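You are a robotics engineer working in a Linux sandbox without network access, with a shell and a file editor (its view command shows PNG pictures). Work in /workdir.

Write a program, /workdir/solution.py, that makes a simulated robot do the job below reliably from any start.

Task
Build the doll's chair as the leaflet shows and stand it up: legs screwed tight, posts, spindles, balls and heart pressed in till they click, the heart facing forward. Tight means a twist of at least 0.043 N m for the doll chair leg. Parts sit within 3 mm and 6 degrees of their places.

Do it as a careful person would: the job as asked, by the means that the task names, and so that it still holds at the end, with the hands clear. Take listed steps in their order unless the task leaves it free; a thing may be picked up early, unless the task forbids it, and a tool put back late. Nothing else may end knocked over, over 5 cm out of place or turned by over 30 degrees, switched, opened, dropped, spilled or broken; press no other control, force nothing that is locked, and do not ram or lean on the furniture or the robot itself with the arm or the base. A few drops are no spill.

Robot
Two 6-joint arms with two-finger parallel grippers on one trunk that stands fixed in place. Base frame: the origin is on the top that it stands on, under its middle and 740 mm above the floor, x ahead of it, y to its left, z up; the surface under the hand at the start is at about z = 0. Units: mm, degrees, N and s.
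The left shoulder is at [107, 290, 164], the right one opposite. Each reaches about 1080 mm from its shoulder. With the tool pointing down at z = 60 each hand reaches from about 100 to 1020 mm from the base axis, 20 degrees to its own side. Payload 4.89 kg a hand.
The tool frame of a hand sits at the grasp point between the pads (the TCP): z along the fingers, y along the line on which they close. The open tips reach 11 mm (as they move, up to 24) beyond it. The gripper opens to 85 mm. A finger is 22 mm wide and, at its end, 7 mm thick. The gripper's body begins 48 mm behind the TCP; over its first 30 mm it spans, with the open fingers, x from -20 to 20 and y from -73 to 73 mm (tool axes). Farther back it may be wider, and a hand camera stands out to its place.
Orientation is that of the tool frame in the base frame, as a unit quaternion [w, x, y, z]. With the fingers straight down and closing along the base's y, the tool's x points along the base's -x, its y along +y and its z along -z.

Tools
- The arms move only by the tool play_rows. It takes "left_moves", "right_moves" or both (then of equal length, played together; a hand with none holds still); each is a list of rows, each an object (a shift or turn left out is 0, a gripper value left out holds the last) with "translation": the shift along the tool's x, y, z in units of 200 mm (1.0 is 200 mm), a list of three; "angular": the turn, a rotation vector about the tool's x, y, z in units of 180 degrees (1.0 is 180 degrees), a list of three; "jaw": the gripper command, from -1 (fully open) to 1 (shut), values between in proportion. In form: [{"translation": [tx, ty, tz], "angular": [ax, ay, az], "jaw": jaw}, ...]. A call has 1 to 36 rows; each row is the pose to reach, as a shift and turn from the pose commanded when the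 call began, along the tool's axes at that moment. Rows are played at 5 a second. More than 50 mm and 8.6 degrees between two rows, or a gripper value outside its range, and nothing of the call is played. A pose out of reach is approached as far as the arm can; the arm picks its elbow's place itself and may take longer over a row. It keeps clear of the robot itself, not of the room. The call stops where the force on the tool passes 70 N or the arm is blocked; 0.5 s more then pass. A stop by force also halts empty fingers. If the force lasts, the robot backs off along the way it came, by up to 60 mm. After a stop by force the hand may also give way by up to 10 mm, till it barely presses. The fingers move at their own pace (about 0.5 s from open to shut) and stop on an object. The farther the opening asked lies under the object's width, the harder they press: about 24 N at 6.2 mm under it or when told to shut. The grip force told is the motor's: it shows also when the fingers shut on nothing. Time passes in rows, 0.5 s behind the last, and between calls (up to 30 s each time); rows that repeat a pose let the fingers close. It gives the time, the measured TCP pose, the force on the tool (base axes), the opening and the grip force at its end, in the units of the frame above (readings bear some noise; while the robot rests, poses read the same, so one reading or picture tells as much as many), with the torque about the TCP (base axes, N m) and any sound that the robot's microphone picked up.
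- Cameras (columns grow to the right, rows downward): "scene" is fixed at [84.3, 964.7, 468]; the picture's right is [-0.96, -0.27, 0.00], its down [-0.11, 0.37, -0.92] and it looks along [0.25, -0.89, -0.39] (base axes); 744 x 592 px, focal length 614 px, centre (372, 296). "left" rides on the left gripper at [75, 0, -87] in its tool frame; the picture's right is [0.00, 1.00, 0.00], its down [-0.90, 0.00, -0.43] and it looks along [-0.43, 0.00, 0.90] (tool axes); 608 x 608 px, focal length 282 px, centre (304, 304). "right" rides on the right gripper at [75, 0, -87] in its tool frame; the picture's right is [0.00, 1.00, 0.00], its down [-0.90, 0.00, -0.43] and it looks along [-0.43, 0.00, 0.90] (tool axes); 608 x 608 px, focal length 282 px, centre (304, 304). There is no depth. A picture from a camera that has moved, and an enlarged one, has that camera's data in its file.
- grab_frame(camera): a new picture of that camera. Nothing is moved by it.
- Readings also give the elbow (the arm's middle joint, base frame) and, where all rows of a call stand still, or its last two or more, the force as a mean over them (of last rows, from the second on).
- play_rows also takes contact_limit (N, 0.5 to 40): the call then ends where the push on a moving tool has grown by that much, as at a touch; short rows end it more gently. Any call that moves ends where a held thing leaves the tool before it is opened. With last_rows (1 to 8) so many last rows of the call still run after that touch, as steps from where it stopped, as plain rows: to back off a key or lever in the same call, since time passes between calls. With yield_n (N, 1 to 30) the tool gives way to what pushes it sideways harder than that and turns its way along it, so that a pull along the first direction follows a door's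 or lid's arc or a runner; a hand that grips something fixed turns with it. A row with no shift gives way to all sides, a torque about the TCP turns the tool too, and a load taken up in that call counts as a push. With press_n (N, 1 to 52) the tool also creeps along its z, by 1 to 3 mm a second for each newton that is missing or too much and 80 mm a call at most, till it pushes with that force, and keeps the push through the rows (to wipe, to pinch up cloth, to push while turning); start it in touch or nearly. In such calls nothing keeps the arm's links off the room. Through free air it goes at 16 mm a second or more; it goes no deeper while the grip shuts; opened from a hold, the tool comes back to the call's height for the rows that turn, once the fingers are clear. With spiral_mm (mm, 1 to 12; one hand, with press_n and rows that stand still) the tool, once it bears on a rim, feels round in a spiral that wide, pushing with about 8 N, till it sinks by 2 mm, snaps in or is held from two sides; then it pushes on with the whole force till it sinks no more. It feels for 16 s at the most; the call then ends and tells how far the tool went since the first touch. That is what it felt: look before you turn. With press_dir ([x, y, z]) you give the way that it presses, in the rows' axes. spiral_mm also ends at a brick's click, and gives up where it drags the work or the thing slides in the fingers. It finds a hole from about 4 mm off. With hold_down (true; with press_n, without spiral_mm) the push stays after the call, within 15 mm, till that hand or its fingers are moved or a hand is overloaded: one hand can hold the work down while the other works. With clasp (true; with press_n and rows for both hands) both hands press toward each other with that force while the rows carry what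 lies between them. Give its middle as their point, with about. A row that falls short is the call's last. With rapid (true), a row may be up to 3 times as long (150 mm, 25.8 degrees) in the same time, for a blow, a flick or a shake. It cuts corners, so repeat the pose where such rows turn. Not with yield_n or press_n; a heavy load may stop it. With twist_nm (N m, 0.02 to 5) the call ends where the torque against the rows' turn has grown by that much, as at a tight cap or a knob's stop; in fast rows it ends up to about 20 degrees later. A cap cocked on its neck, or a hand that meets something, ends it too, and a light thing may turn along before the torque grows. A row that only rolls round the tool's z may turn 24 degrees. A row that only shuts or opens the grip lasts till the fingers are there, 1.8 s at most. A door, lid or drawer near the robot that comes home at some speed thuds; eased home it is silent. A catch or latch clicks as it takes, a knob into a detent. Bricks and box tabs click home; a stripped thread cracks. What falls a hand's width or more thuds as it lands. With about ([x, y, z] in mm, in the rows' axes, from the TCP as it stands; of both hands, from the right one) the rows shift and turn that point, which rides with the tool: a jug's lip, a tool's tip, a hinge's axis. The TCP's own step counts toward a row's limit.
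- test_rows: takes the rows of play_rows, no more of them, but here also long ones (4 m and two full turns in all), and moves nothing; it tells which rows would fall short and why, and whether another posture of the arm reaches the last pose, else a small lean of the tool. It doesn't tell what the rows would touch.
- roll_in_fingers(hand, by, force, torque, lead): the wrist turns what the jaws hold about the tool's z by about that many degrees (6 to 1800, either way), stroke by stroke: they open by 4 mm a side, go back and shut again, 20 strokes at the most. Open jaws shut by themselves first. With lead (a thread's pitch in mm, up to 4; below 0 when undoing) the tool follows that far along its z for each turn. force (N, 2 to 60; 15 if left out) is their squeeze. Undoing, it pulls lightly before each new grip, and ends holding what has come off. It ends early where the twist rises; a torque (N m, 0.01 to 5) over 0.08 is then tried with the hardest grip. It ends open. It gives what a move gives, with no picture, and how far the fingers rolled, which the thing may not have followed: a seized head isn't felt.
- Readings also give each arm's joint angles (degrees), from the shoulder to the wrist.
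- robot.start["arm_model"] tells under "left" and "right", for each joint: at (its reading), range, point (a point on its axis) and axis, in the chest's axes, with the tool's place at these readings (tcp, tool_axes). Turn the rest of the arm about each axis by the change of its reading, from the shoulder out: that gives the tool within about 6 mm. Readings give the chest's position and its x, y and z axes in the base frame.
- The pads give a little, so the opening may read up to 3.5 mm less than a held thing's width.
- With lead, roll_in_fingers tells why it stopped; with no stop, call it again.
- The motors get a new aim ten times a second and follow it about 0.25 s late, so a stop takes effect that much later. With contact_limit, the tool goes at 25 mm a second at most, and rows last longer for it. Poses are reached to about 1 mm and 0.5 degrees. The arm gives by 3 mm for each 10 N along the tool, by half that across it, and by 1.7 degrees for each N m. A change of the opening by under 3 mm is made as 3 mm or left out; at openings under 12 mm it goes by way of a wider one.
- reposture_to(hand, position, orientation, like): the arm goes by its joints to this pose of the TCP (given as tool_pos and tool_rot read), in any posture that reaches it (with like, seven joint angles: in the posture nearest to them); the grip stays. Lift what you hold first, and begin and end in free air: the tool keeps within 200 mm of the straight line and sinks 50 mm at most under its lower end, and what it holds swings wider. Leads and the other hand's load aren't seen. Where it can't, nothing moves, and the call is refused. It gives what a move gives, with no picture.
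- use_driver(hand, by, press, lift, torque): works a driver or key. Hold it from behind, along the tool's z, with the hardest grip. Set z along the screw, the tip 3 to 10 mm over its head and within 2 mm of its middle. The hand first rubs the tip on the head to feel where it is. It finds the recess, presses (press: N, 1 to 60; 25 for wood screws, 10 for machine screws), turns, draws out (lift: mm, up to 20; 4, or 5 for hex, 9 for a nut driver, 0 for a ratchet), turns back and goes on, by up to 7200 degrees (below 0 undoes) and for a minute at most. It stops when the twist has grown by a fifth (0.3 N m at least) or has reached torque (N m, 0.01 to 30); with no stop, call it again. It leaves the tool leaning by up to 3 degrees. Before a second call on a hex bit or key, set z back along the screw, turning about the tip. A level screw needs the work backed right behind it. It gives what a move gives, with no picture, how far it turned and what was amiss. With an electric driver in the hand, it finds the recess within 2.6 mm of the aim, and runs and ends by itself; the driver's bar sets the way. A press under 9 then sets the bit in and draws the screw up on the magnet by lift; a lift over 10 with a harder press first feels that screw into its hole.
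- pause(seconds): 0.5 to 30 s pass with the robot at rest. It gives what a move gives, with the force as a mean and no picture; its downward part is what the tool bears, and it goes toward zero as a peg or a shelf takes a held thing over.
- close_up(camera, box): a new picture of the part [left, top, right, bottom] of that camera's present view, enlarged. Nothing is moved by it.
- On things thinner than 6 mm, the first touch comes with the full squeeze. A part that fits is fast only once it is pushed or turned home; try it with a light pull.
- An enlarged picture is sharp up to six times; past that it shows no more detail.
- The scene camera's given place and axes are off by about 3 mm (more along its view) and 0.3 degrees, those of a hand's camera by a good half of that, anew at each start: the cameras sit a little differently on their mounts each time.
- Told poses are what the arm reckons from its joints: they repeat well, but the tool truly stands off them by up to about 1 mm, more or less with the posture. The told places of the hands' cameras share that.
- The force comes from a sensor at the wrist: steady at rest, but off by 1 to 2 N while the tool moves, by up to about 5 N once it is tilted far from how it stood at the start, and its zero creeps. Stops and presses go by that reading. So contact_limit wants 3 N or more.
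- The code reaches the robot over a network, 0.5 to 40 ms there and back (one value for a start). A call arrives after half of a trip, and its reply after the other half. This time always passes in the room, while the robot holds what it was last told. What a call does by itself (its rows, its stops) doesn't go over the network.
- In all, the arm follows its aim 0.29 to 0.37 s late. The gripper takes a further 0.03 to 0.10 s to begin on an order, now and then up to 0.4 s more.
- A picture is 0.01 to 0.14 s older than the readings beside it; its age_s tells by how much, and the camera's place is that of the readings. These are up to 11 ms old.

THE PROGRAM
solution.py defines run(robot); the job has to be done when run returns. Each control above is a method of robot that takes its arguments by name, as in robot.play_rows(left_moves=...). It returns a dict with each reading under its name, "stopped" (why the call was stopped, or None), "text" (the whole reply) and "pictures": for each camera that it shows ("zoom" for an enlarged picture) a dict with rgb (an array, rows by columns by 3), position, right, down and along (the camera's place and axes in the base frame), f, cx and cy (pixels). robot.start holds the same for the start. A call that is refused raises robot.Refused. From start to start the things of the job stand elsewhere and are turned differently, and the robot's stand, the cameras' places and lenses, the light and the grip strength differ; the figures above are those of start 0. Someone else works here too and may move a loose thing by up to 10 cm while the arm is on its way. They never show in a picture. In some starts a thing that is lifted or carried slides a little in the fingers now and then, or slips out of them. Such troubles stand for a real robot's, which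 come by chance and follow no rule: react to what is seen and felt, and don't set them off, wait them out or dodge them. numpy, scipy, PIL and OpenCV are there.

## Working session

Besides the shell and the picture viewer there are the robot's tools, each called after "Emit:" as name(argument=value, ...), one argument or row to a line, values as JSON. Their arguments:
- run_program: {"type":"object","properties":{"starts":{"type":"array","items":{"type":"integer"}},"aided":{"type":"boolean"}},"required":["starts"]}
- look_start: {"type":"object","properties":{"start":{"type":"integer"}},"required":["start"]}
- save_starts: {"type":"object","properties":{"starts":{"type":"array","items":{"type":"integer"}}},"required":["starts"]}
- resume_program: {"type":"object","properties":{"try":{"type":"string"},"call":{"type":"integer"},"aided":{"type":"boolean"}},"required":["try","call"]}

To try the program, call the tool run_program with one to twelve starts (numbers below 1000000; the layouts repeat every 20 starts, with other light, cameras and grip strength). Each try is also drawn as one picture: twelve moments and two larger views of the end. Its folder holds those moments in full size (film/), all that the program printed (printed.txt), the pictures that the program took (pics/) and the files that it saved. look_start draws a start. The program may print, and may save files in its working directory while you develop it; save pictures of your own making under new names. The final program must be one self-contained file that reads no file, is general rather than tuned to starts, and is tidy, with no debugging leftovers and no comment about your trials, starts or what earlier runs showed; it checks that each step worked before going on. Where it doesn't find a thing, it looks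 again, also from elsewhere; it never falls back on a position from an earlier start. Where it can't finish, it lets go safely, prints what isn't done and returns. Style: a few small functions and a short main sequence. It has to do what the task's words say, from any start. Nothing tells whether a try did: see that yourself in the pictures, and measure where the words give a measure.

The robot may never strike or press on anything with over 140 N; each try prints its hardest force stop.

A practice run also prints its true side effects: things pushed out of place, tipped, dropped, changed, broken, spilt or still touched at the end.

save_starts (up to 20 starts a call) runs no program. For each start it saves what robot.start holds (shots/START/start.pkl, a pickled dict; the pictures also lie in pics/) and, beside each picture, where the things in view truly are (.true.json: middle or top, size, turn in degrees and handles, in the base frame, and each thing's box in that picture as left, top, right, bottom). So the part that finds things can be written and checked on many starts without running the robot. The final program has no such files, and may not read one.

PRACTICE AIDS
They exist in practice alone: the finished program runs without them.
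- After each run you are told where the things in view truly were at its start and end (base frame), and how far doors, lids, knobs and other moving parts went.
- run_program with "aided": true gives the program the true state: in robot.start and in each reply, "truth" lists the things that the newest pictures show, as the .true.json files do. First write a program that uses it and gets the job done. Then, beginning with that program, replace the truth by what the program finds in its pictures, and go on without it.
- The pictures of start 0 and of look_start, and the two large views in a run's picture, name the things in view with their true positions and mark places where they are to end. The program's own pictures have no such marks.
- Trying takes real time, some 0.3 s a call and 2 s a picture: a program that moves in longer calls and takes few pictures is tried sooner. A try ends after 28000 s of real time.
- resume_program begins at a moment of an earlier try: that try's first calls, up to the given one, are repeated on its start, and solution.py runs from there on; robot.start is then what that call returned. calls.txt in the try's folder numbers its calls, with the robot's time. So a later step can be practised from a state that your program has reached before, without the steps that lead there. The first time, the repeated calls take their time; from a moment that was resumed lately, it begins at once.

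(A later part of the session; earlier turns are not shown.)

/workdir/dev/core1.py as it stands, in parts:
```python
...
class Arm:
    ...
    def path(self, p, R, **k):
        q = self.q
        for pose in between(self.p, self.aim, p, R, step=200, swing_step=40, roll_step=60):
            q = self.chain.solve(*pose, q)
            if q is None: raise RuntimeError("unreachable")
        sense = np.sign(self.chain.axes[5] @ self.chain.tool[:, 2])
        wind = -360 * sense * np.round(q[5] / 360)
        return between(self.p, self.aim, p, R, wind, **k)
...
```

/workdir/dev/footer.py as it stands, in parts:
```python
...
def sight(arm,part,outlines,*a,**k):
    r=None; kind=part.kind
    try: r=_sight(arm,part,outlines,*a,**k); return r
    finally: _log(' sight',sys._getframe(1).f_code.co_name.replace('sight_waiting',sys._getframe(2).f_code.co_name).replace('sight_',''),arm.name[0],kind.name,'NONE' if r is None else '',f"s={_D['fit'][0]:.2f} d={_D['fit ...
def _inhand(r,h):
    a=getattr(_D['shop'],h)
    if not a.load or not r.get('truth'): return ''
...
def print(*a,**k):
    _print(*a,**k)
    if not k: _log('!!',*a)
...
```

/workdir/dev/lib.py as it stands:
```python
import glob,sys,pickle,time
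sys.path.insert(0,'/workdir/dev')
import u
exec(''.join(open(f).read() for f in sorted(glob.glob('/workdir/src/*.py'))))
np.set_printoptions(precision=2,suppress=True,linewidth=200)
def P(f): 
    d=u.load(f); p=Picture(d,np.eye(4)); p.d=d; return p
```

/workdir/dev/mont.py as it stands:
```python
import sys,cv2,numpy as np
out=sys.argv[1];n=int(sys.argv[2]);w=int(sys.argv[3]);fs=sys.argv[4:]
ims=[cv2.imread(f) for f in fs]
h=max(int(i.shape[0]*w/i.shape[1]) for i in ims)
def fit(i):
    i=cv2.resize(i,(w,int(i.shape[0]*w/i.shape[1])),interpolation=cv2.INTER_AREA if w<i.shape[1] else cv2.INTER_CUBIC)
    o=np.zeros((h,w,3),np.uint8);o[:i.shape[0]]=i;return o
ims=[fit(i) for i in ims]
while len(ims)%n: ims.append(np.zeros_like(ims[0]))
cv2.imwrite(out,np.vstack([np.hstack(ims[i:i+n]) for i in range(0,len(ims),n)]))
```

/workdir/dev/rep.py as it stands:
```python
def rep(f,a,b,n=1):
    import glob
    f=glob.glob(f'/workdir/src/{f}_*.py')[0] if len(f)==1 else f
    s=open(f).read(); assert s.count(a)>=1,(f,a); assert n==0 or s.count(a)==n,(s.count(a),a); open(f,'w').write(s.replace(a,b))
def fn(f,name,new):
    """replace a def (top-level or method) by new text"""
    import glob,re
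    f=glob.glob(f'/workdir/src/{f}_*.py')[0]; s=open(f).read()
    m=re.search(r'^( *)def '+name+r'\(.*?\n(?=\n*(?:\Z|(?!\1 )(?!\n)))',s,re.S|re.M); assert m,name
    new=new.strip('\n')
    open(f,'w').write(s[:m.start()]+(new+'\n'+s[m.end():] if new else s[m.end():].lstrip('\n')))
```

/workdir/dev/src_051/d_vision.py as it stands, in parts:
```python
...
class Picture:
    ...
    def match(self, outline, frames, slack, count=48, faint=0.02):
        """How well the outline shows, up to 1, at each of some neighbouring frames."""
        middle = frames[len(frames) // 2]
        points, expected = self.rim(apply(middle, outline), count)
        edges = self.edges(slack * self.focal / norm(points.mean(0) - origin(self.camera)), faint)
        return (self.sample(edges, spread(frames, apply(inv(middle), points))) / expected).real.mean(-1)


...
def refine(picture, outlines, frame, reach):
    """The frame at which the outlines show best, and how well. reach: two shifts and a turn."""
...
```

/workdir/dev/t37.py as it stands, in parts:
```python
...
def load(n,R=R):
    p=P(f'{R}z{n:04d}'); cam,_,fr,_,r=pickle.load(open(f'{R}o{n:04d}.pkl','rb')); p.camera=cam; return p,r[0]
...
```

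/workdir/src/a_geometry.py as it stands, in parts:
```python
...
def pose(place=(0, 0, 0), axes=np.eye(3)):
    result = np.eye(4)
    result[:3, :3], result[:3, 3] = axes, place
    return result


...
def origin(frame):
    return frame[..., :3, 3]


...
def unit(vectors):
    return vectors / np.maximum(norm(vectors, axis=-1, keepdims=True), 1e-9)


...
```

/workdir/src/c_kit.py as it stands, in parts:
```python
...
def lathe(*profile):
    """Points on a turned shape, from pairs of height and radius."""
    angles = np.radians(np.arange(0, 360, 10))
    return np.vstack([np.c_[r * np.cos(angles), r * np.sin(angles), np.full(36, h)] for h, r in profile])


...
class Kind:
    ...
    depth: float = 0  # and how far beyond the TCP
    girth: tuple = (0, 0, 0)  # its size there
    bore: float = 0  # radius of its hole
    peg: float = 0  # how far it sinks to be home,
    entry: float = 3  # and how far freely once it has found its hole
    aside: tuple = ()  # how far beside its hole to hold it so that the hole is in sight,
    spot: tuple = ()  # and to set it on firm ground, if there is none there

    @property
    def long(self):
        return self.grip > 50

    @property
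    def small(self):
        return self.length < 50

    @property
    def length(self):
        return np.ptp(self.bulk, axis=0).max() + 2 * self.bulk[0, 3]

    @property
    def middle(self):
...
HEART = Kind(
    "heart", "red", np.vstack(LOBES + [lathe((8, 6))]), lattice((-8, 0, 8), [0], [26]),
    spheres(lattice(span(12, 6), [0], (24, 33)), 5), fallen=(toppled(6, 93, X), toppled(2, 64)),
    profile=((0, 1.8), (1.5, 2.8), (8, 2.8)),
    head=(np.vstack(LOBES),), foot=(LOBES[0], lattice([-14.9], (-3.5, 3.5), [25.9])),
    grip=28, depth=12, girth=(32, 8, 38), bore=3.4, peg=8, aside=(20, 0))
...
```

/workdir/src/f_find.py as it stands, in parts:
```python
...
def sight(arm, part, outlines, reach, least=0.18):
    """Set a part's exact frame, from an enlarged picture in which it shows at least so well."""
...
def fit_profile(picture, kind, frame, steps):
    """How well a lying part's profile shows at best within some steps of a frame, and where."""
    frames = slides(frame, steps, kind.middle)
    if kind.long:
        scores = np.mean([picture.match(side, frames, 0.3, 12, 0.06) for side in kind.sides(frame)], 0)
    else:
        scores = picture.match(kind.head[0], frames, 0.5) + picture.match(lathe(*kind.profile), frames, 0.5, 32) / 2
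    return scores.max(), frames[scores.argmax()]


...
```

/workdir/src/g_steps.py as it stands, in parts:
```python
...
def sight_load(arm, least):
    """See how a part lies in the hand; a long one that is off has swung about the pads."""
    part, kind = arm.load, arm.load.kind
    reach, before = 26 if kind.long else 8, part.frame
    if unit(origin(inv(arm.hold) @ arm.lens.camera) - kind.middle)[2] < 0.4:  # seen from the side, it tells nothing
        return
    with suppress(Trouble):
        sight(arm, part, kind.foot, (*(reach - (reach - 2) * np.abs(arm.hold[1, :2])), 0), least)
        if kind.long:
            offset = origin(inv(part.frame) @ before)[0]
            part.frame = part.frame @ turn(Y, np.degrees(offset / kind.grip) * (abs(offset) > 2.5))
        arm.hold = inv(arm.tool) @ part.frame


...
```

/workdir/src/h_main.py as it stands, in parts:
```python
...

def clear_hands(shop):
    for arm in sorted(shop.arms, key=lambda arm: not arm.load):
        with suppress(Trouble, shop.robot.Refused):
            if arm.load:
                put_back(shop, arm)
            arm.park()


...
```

```bash
cd /workdir && dev/mv 053_start303 333 341; echo; dev/mv 053_start303 388 396 | cut -c1-170; echo; dev/mv 047_start211 333 338; echo;  grep -n 'heart\|!!' runs/053_start303/log.txt | sed -n '/6[4-9][0-9]|/,$p' | grep -v confirm | cut -c1-190 | head -24; grep -A4 '^.335|' runs/053_start313/log.txt | cut -c1-150
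```

```text
[333|698.8] r travel<stand_up p=[425.2,34.7,302.0] q6=9.4 F=[0.2,0.5,-2.6] T=[-0.23,-0.05,-0.01] w=16.8 g=31.3 held err=[-4.5 0.3 3. ] dyaw=1.9 tilt=178
[334|704.8] l travel<stand_up p=[396.0,207.9,209.2] q6=89.8 F=[-0.7,-2.3,1.3] T=[0.11,0.04,0.03] w=60.4 g=0.0 
[335|705.7] l close_on<hand_over p=[395.2,206.7,209.3] q6=89.8 F=[-0.4,-1.7,1.2] T=[0.11,0.05,0.0] w=60.4 g=0.1 
[336|709.0] l ease<close_on {6} p=[395.8,152.6,209.0] q6=89.7 F=[-0.8,-1.5,1.4] T=[0.13,0.04,0.04] w=60.4 g=0.1 
[337|710.3] l grasp<close_on p=[395.7,152.9,208.5] q6=89.6 F=[-0.7,0.5,1.4] T=[0.1,0.05,0.0] w=18.0 g=32.3 
[338|711.4] r release<let_go p=[425.4,35.3,301.7] q6=9.3 F=[0.1,0.2,0.1] T=[-0.04,0.0,0.0] w=33.2 g=0.0 
[339|712.6] r let_go<hand_over p=[425.0,34.8,356.8] q6=9.3 F=[0.0,0.5,0.1] T=[-0.07,0.0,-0.01] w=33.2 g=0.0 
[340|717.5] r travel<fold p=[-11.9,-259.0,488.6] q6=48.7 F=[0.3,0.6,0.9] T=[-0.09,0.03,0.0] w=33.2 g=0.0 
[341|722.7] l roll<stand_up p=[395.7,152.3,208.9] q6=-90.3 F=[-0.1,-1.8,1.4] T=[0.12,0.03,-0.04] w=0.0 g=25.5 heard: thud | STOP held err=[-52.8 19.3 198.1] dyaw=89.5 tilt=178

[388|860.6] l close_on<hand_over p=[395.6,208.0,209.3] q6=-89.6 F=[-0.5,-1.7,2.0] T=[0.2,0.04,0.02] w=60.0 g=0.1 
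[389|864.1] l ease<close_on {6} p=[394.7,151.2,208.9] q6=-89.4 F=[-0.3,-1.7,1.7] T=[0.17,0.05,-0.02] w=60.0 g=0.0 
[390|865.4] l grasp<close_on p=[394.8,151.5,208.5] q6=-91.0 F=[-1.6,0.6,1.7] T=[0.01,-0.05,-0.2] w=18.0 g=31.9 
[391|866.5] r release<let_go p=[425.2,35.4,301.9] q6=9.4 F=[0.0,0.1,0.0] T=[-0.02,-0.02,0.0] w=32.0 g=0.1 
[392|867.8] r let_go<hand_over p=[425.3,34.6,357.1] q6=9.3 F=[-0.6,0.7,0.4] T=[-0.1,-0.11,-0.01] w=32.0 g=0.1 
[393|872.6] r travel<fold p=[-11.7,-259.1,489.8] q6=48.6 F=[0.0,0.7,0.4] T=[-0.1,0.0,0.0] w=32.0 g=0.0 
[394|878.0] l roll<stand_up p=[394.7,150.6,208.8] q6=90.4 F=[0.0,-2.0,1.6] T=[0.33,0.03,-0.05] w=18.0 g=32.0 held err=[ 5.1 -1.4 -0.4] dyaw=-1.7 tilt=0
[395|879.9] l stand_up<persist p=[395.5,152.2,124.9] q6=90.4 F=[-0.5,-1.8,1.8] T=[0.36,0.04,0.0] w=18.0 g=32.8 held err=[ 4.8 -0.8 -0.4] dyaw=-1.8 tilt=0
[396|882.5] l stand_up {4} p=[396.0,152.2,109.3] q6=89.2 F=[0.5,-2.7,2.7] T=[0.13,0.1,0.08] w=18.0 g=31.4 STOP held err=[ 4.5 -0.8 0.5] dyaw=-1.5 tilt=0

[333|679.2] l ease<hand_over {6} p=[356.6,101.1,209.3] q6=89.0 F=[1.9,0.8,2.5] T=[0.46,0.02,-0.25] w=60.4 g=0.1 
[334|680.5] l grasp<hand_over p=[356.1,101.2,209.2] q6=89.3 F=[1.9,3.5,2.5] T=[0.51,-0.03,-0.14] w=18.1 g=35.0 
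[335|682.3] r release<let_go p=[365.2,-21.0,303.6] q6=17.9 F=[-0.3,-0.1,-0.3] T=[-0.01,-0.04,-0.01] w=31.9 g=0.1 
[336|683.6] r let_go<hand_over p=[365.5,-20.2,356.3] q6=18.2 F=[0.1,0.0,-0.8] T=[-0.01,0.01,-0.01] w=31.9 g=0.1 
[337|687.9] r travel<fold p=[-11.8,-258.9,490.1] q6=57.1 F=[0.1,0.4,-0.6] T=[-0.07,0.02,-0.01] w=31.9 g=0.1 
[338|691.5] l roll<stand_up p=[356.2,100.7,209.5] q6=-28.0 F=[1.7,0.3,2.5] T=[0.47,0.01,-0.24] w=0.0 g=25.6 STOP held err=[-19.2 -70.4 132.7] dyaw=-84.7 tilt=82

160:[642|1330] grip 0s left heart [186.6 284.9   0. ] lean 24
161:[644|1334]  sight approach l heart  s=0.79 d=[-0.3  0.5  0. ] r=[0. 0. 0.] at [186.2 284.5   0. ] err=[ 0.2 -0.5  0. ] dyaw=-0.4 tilt=0
163:[652|1347]  sight load l heart  s=0.46 d=[-4.5  0.3 -0. ] r=[ 0. -0. -0.] at [340.2 108.1 329.9] err=[ 0.2 -5.8 -0.1] dyaw=-0.5 tilt=0
165:[658|1357]  sight load l heart  s=0.41 d=[-0.1 -0.2 -0. ] r=[ 0. -0. -0.] at [338.1 109.4 275.3] err=[ 0.  -5.4 -0.7] dyaw=-1.0 tilt=0
166:[760|1475] !! Trouble: the heart did not find its hole.
169:[789|1540]  sight load l heart  s=0.43 d=[-0.   0.4  0. ] r=[0. 0. 0.] at [338.4 107.9 329.5] err=[-0.6 -5.  -0.5] dyaw=-0.0 tilt=0
171:[795|1551]  sight load l heart  s=0.44 d=[-0.6 -0.2 -0. ] r=[-0.  0.  0.] at [338.8 109.  275.8] err=[-0.2 -5.9 -0.2] dyaw=-0.0 tilt=0
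172:[892|1664] !! Trouble: the heart did not find its hole.
176:[925|1736] grip 0s right heart [184.3 287.2  -0. ] lean 12
177:[928|1748]  sight approach r heart  s=0.67 d=[-0.3  1.   0. ] r=[ 0.   0.  -0.2] at [183.4 286.8   0. ] err=[-0.6 -0.2 -0. ] dyaw=-0.2 tilt=0
179:[936|1761]  sight load r heart  s=0.71 d=[ 0.1  0.2 -0. ] r=[-0. -0.  0.] at [337.6 109.  328.9] err=[-0.4 -0.1 -0.1] dyaw=-0.4 tilt=1
181:[942|1772]  sight load r heart  s=0.71 d=[ 0.1 -0.  -0. ] r=[ 0. -0.  0.] at [338.3 109.4 276.2] err=[-0.7 -0.6 -0.8] dyaw=-0.4 tilt=1
189:[957|1788]  sight check_chair r heart  s=0.63 d=[-0.2  0.   0. ] r=[0. 0. 0.] at [339.9  90.2 258. ] err=[-0.1  0.2 -1. ] dyaw=-0.8 tilt=0
190:[957|1788] !! The chair is built.
[335|708]  sight confirm r ball  s=0.87 d=[ 0. -0. -0.] r=[-0.  0. -0.] at [ 493.4 -396.    25.7] err=[ 214.4 -988.5   -0.1] dyaw=0.0 tilt=0
[338|722]  sight confirm l ball  s=0.64 d=[ 1.  -1.6  0. ] r=[0. 0. 0.] at [359.  616.4   0. ] err=[ 0.  -0.6  0. ] dyaw=0.0 tilt=0
[339|722]  sight confirm l ball  s=0.69 d=[ 0. -0.  0.] r=[0. 0. 0.] at [359.1 616.3   0. ] err=[ 0.1 -0.7  0. ] dyaw=0.0 tilt=0
[341|727]  sight confirm l heart  s=0.66 d=[-1.4 -1.2 -0. ] r=[0.  0.  9.8] at [495.7 611.4  -0. ] err=[-0.3 -0.6 -0. ] dyaw=0.7 tilt=0
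[342|727]  sight confirm l heart  s=0.68 d=[ 0. -0. -0.] r=[ 0.   0.  -0.1] at [495.7 611.4  -0. ] err=[-0.3 -0.6 -0. ] dyaw=0.6 tilt=0
```

```bash
cd /workdir && python3 dev/mont.py dev/m.jpg 4 450 runs/053_start303/o0652.jpg runs/053_start303/o0658.jpg runs/053_start303/o0936.jpg runs/053_start313/o0335.jpg; grep '^.33[0-9]|\|^.34[0-4]' runs/053_start313/log.txt | cut -c1-130; grep -h 'sight load . heart' runs/04[1-9]*/log.txt runs/05*/log.txt | sed -E 's/ r=\[[^]]*\]//; s/ at \[[^]]*\]//; s/ +/ /g' | cut -c1-110 | awk 'NR%2==1'
```

```text
[331|703]  sight confirm r ball  s=0.25 d=[  5.6 -12.1   0. ] r=[0. 0. 0.] at [ 397.6 -398.1    0. ] err=[ 120.6 -992.1    0. ] dy
[332|703]  sight confirm r ball NONE s=0.23 d=[ 0.1 -0.1 -0.1] r=[-0. -0. -0.] at [ 400.3 -412.6   18.5] err=[ 121.4 -996.    -1.8
[334|708]  sight confirm r ball  s=0.75 d=[ 3.  -1.7  0. ] r=[0. 0. 0.] at [ 491.  -393.7    0. ] err=[ 214.  -987.7    0. ] dyaw=
[335|708]  sight confirm r ball  s=0.87 d=[ 0. -0. -0.] r=[-0.  0. -0.] at [ 493.4 -396.    25.7] err=[ 214.4 -988.5   -0.1] dyaw=
[338|722]  sight confirm l ball  s=0.64 d=[ 1.  -1.6  0. ] r=[0. 0. 0.] at [359.  616.4   0. ] err=[ 0.  -0.6  0. ] dyaw=0.0 tilt=
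[339|722]  sight confirm l ball  s=0.69 d=[ 0. -0.  0.] r=[0. 0. 0.] at [359.1 616.3   0. ] err=[ 0.1 -0.7  0. ] dyaw=0.0 tilt=0
[341|727]  sight confirm l heart  s=0.66 d=[-1.4 -1.2 -0. ] r=[0.  0.  9.8] at [495.7 611.4  -0. ] err=[-0.3 -0.6 -0. ] dyaw=0.7 t
[342|727]  sight confirm l heart  s=0.68 d=[ 0. -0. -0.] r=[ 0.   0.  -0.1] at [495.7 611.4  -0. ] err=[-0.3 -0.6 -0. ] dyaw=0.6 t
[342|727] survey 235s 461 seat [402 276]; leg  [231 472]; spin [352   5]; spin [326  26]; spin [331 -64]; post [380 -38]; spin [32
[342|727] stand 10s [395. 265. 109.] 90 -1.0
[136|1196] sight load l heart s=0.32 d=[4.2 0.8 0. ] err=[3. 2.9 8.5] dyaw=1.6 tilt=64
[152|1252] sight load l heart NONE s=0.22 d=[-1.2 -7.2 -0. ] err=[ 6.6 -6.3 1. ] dyaw=4.4 tilt=1
[619|1189] sight load l heart s=0.51 d=[ 1.2 0.5 -0. ] err=[-0.4 -0.8 -0.5] dyaw=0.9 tilt=1
[608|1200] sight load l heart s=0.65 d=[ 0. -0. -0.] err=[-0.1 -0.5 0. ] dyaw=-0.8 tilt=1
[606|1177] sight load l heart s=0.50 d=[ 0.7 -1. -0. ] err=[-0.4 -0.2 -0.2] dyaw=0.1 tilt=0
[123|1434] sight load l heart s=0.58 d=[ 0.2 -0.5 0. ] err=[-0.3 -0.4 0.3] dyaw=0.0 tilt=0
[233|1411] sight load l heart s=0.59 d=[-2.2 0.6 -0. ] err=[2. 1.5 4. ] dyaw=-0.4 tilt=1
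[600|1166] sight load l heart s=0.63 d=[-0.1 -0.8 0. ] err=[ 0.1 -0.8 0.1] dyaw=-0.5 tilt=2
[605|1183] sight load l heart s=0.58 d=[-1.6 -1.6 -0. ] err=[-0.2 1.9 3.3] dyaw=-0.9 tilt=1
[607|1179] sight load r heart s=0.56 d=[-0.3 1.5 -0. ] err=[-1.4 -0.8 0.2] dyaw=0.6 tilt=2
[652|1347] sight load l heart s=0.46 d=[-4.5 0.3 -0. ] err=[ 0.2 -5.8 -0.1] dyaw=-0.5 tilt=0
[789|1540] sight load l heart s=0.43 d=[-0. 0.4 0. ] err=[-0.6 -5. -0.5] dyaw=-0.0 tilt=0
[936|1761] sight load r heart s=0.71 d=[ 0.1 0.2 -0. ] err=[-0.4 -0.1 -0.1] dyaw=-0.4 tilt=1
[607|1194] sight load l heart s=0.57 d=[0.1 0.3 0. ] err=[ 0.3 0. -0.2] dyaw=-0.5 tilt=1
[620|1280] sight load l heart s=0.60 d=[ 0.5 -0.2 0. ] err=[-0.4 -0. -0.7] dyaw=0.3 tilt=1
```

View /workdir/dev/m.jpg

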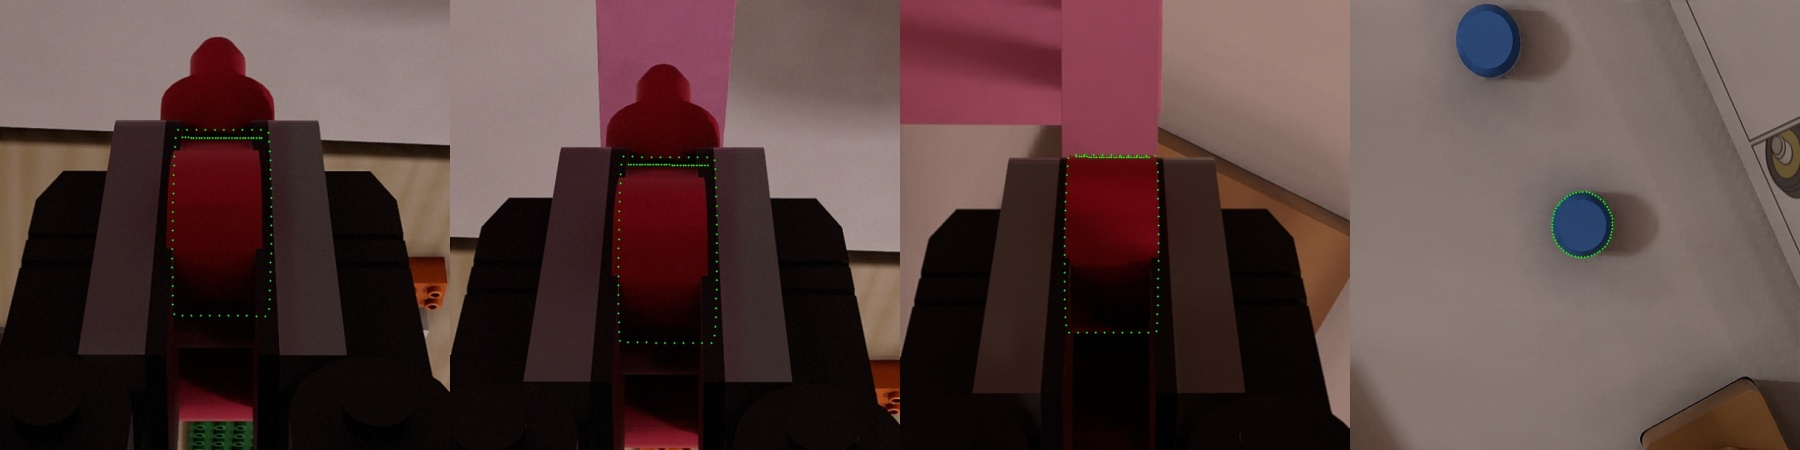

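```bash
cd /workdir/dev && cat > t47.py <<'EOF'
from lib import *
import re,os
stud=lathe(*HEART.profile); collar=lathe((8,6),(11,6))
for f in sorted(glob.glob('/workdir/runs/0[45]*/log.txt')):
    r=os.path.dirname(f)
    for l in open(f):
        m=re.match(r'\[(\d+)\|\d+\]\s+sight load . heart.*err=\[(.*?)\].*tilt=(\d+)',l)
        if not m or int(m[3])>9: continue
        n,e=int(m[1]),np.array(m[2].split(),float)
        cam,o,fr,reach,res=pickle.load(open(f'{r}/o{n:04d}.pkl','rb'))
        d=pickle.load(open(f'{r}/z{n:04d}.pkl','rb')); d['rgb']=cv2.imread(f'{r}/z{n:04d}.png')[:,:,::-1]; p=Picture(d,np.eye(4)); p.camera=cam
        true=pose(-e)@res[0]; out=[]
        for o in (HEART.foot,(*HEART.foot,stud),(stud,)):
            F,s=refine(p,o,fr,reach); out.append(f'{origin(inv(true)@F)[0]:5.1f} ({s:.2f})')
        print(r[-8:],n,f'{unit(origin(inv(fr)@cam)-HEART.middle)[2]:.2f} dz={e[2]:4.1f}',*out)
EOF
python3 t47.py | sort -k3,3n | awk 'NR<=10 || NR%4==0'
```

```text
_start77 152 -0.08 dz= 1.0  -1.3 (0.22)  -1.3 (0.15)  -0.1 (0.09)
_start77 158 -0.07 dz=-0.3   0.1 (0.35)   0.1 (0.26)  -0.1 (0.18)
start303 652 0.51 dz=-0.1  -5.8 (0.46)  -2.8 (0.25)  -0.5 (0.38)
start303 658 0.52 dz=-0.7  -5.4 (0.41)  -2.5 (0.23)  -0.0 (0.35)
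start303 789 0.52 dz=-0.5  -5.0 (0.43)  -5.6 (0.30)  -0.3 (0.37)
start303 795 0.52 dz=-0.2  -5.9 (0.44)  -5.9 (0.31)  -0.6 (0.41)
_start77 100 0.68 dz=-0.8  -0.2 (0.65)  -0.2 (0.51)  -0.1 (0.32)
_start77 94 0.68 dz=-0.2  -0.2 (0.68)  -0.2 (0.50)  -0.3 (0.33)
start214 625 0.80 dz=-0.0   0.2 (0.48)   0.2 (0.33)   3.1 (0.31)
_start77 233 0.81 dz= 4.0  -2.5 (0.59)  -2.1 (0.34)  -0.6 (0.27)
start216 608 0.81 dz= 0.0   0.5 (0.65)   0.3 (0.45)   6.1 (0.22)
start218 606 0.81 dz=-0.2   0.3 (0.50)   0.3 (0.40)   5.3 (0.24)
start301 605 0.81 dz= 3.3  -1.4 (0.58)  -1.7 (0.40)   5.8 (0.25)
start313 620 0.81 dz=-0.7   0.0 (0.60)   0.0 (0.41)   2.8 (0.31)
_start77 239 0.83 dz=-0.1   1.0 (0.57)   1.0 (0.44)   2.5 (0.30)
```

```bash
cd /workdir && cat > dev/e.py <<'EOF'
from rep import *
rep('g','''    if unit(origin(inv(arm.hold) @ arm.lens.camera) - kind.middle)[2] < 0.4:  # seen from the side, it tells nothing
        return
    with suppress(Trouble):
        sight(arm, part, kind.foot, (''','''    steepness = unit(origin(inv(arm.hold) @ arm.lens.camera) - kind.middle)[2]
    if steepness < 0.4:  # seen from the side, it tells nothing
        return
    outlines = [kind.stud] if kind is HEART and steepness < 0.62 else kind.foot
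    with suppress(Trouble):
        sight(arm, part, outlines, (''')
rep('f','picture.match(lathe(*kind.profile), frames','picture.match(kind.stud, frames')
rep('c','''    @property
    def flip(self):''','''    @property
    def stud(self):
        return lathe(*self.profile[:3])

    @property
    def flip(self):''')
rep('h','''    clear_hands(shop)
''','''    finally:
        clear_hands(shop)
''')
EOF
cd dev && python3 e.py && cd .. && dev/mk && tail -22 src/h*.py | tail -6
```

```text
1903 solution.py
        print("The chair is built.")
    except (Trouble, robot.Refused) as trouble:
        left = [kind.name for kind, _ in shop.to_do] + ["standing the chair up"] * (not shop.seat.upright)
        print(f"Stopped: {trouble}. Not done: {', '.join(left) or 'the last check'}.")
    finally:
        clear_hands(shop)
```

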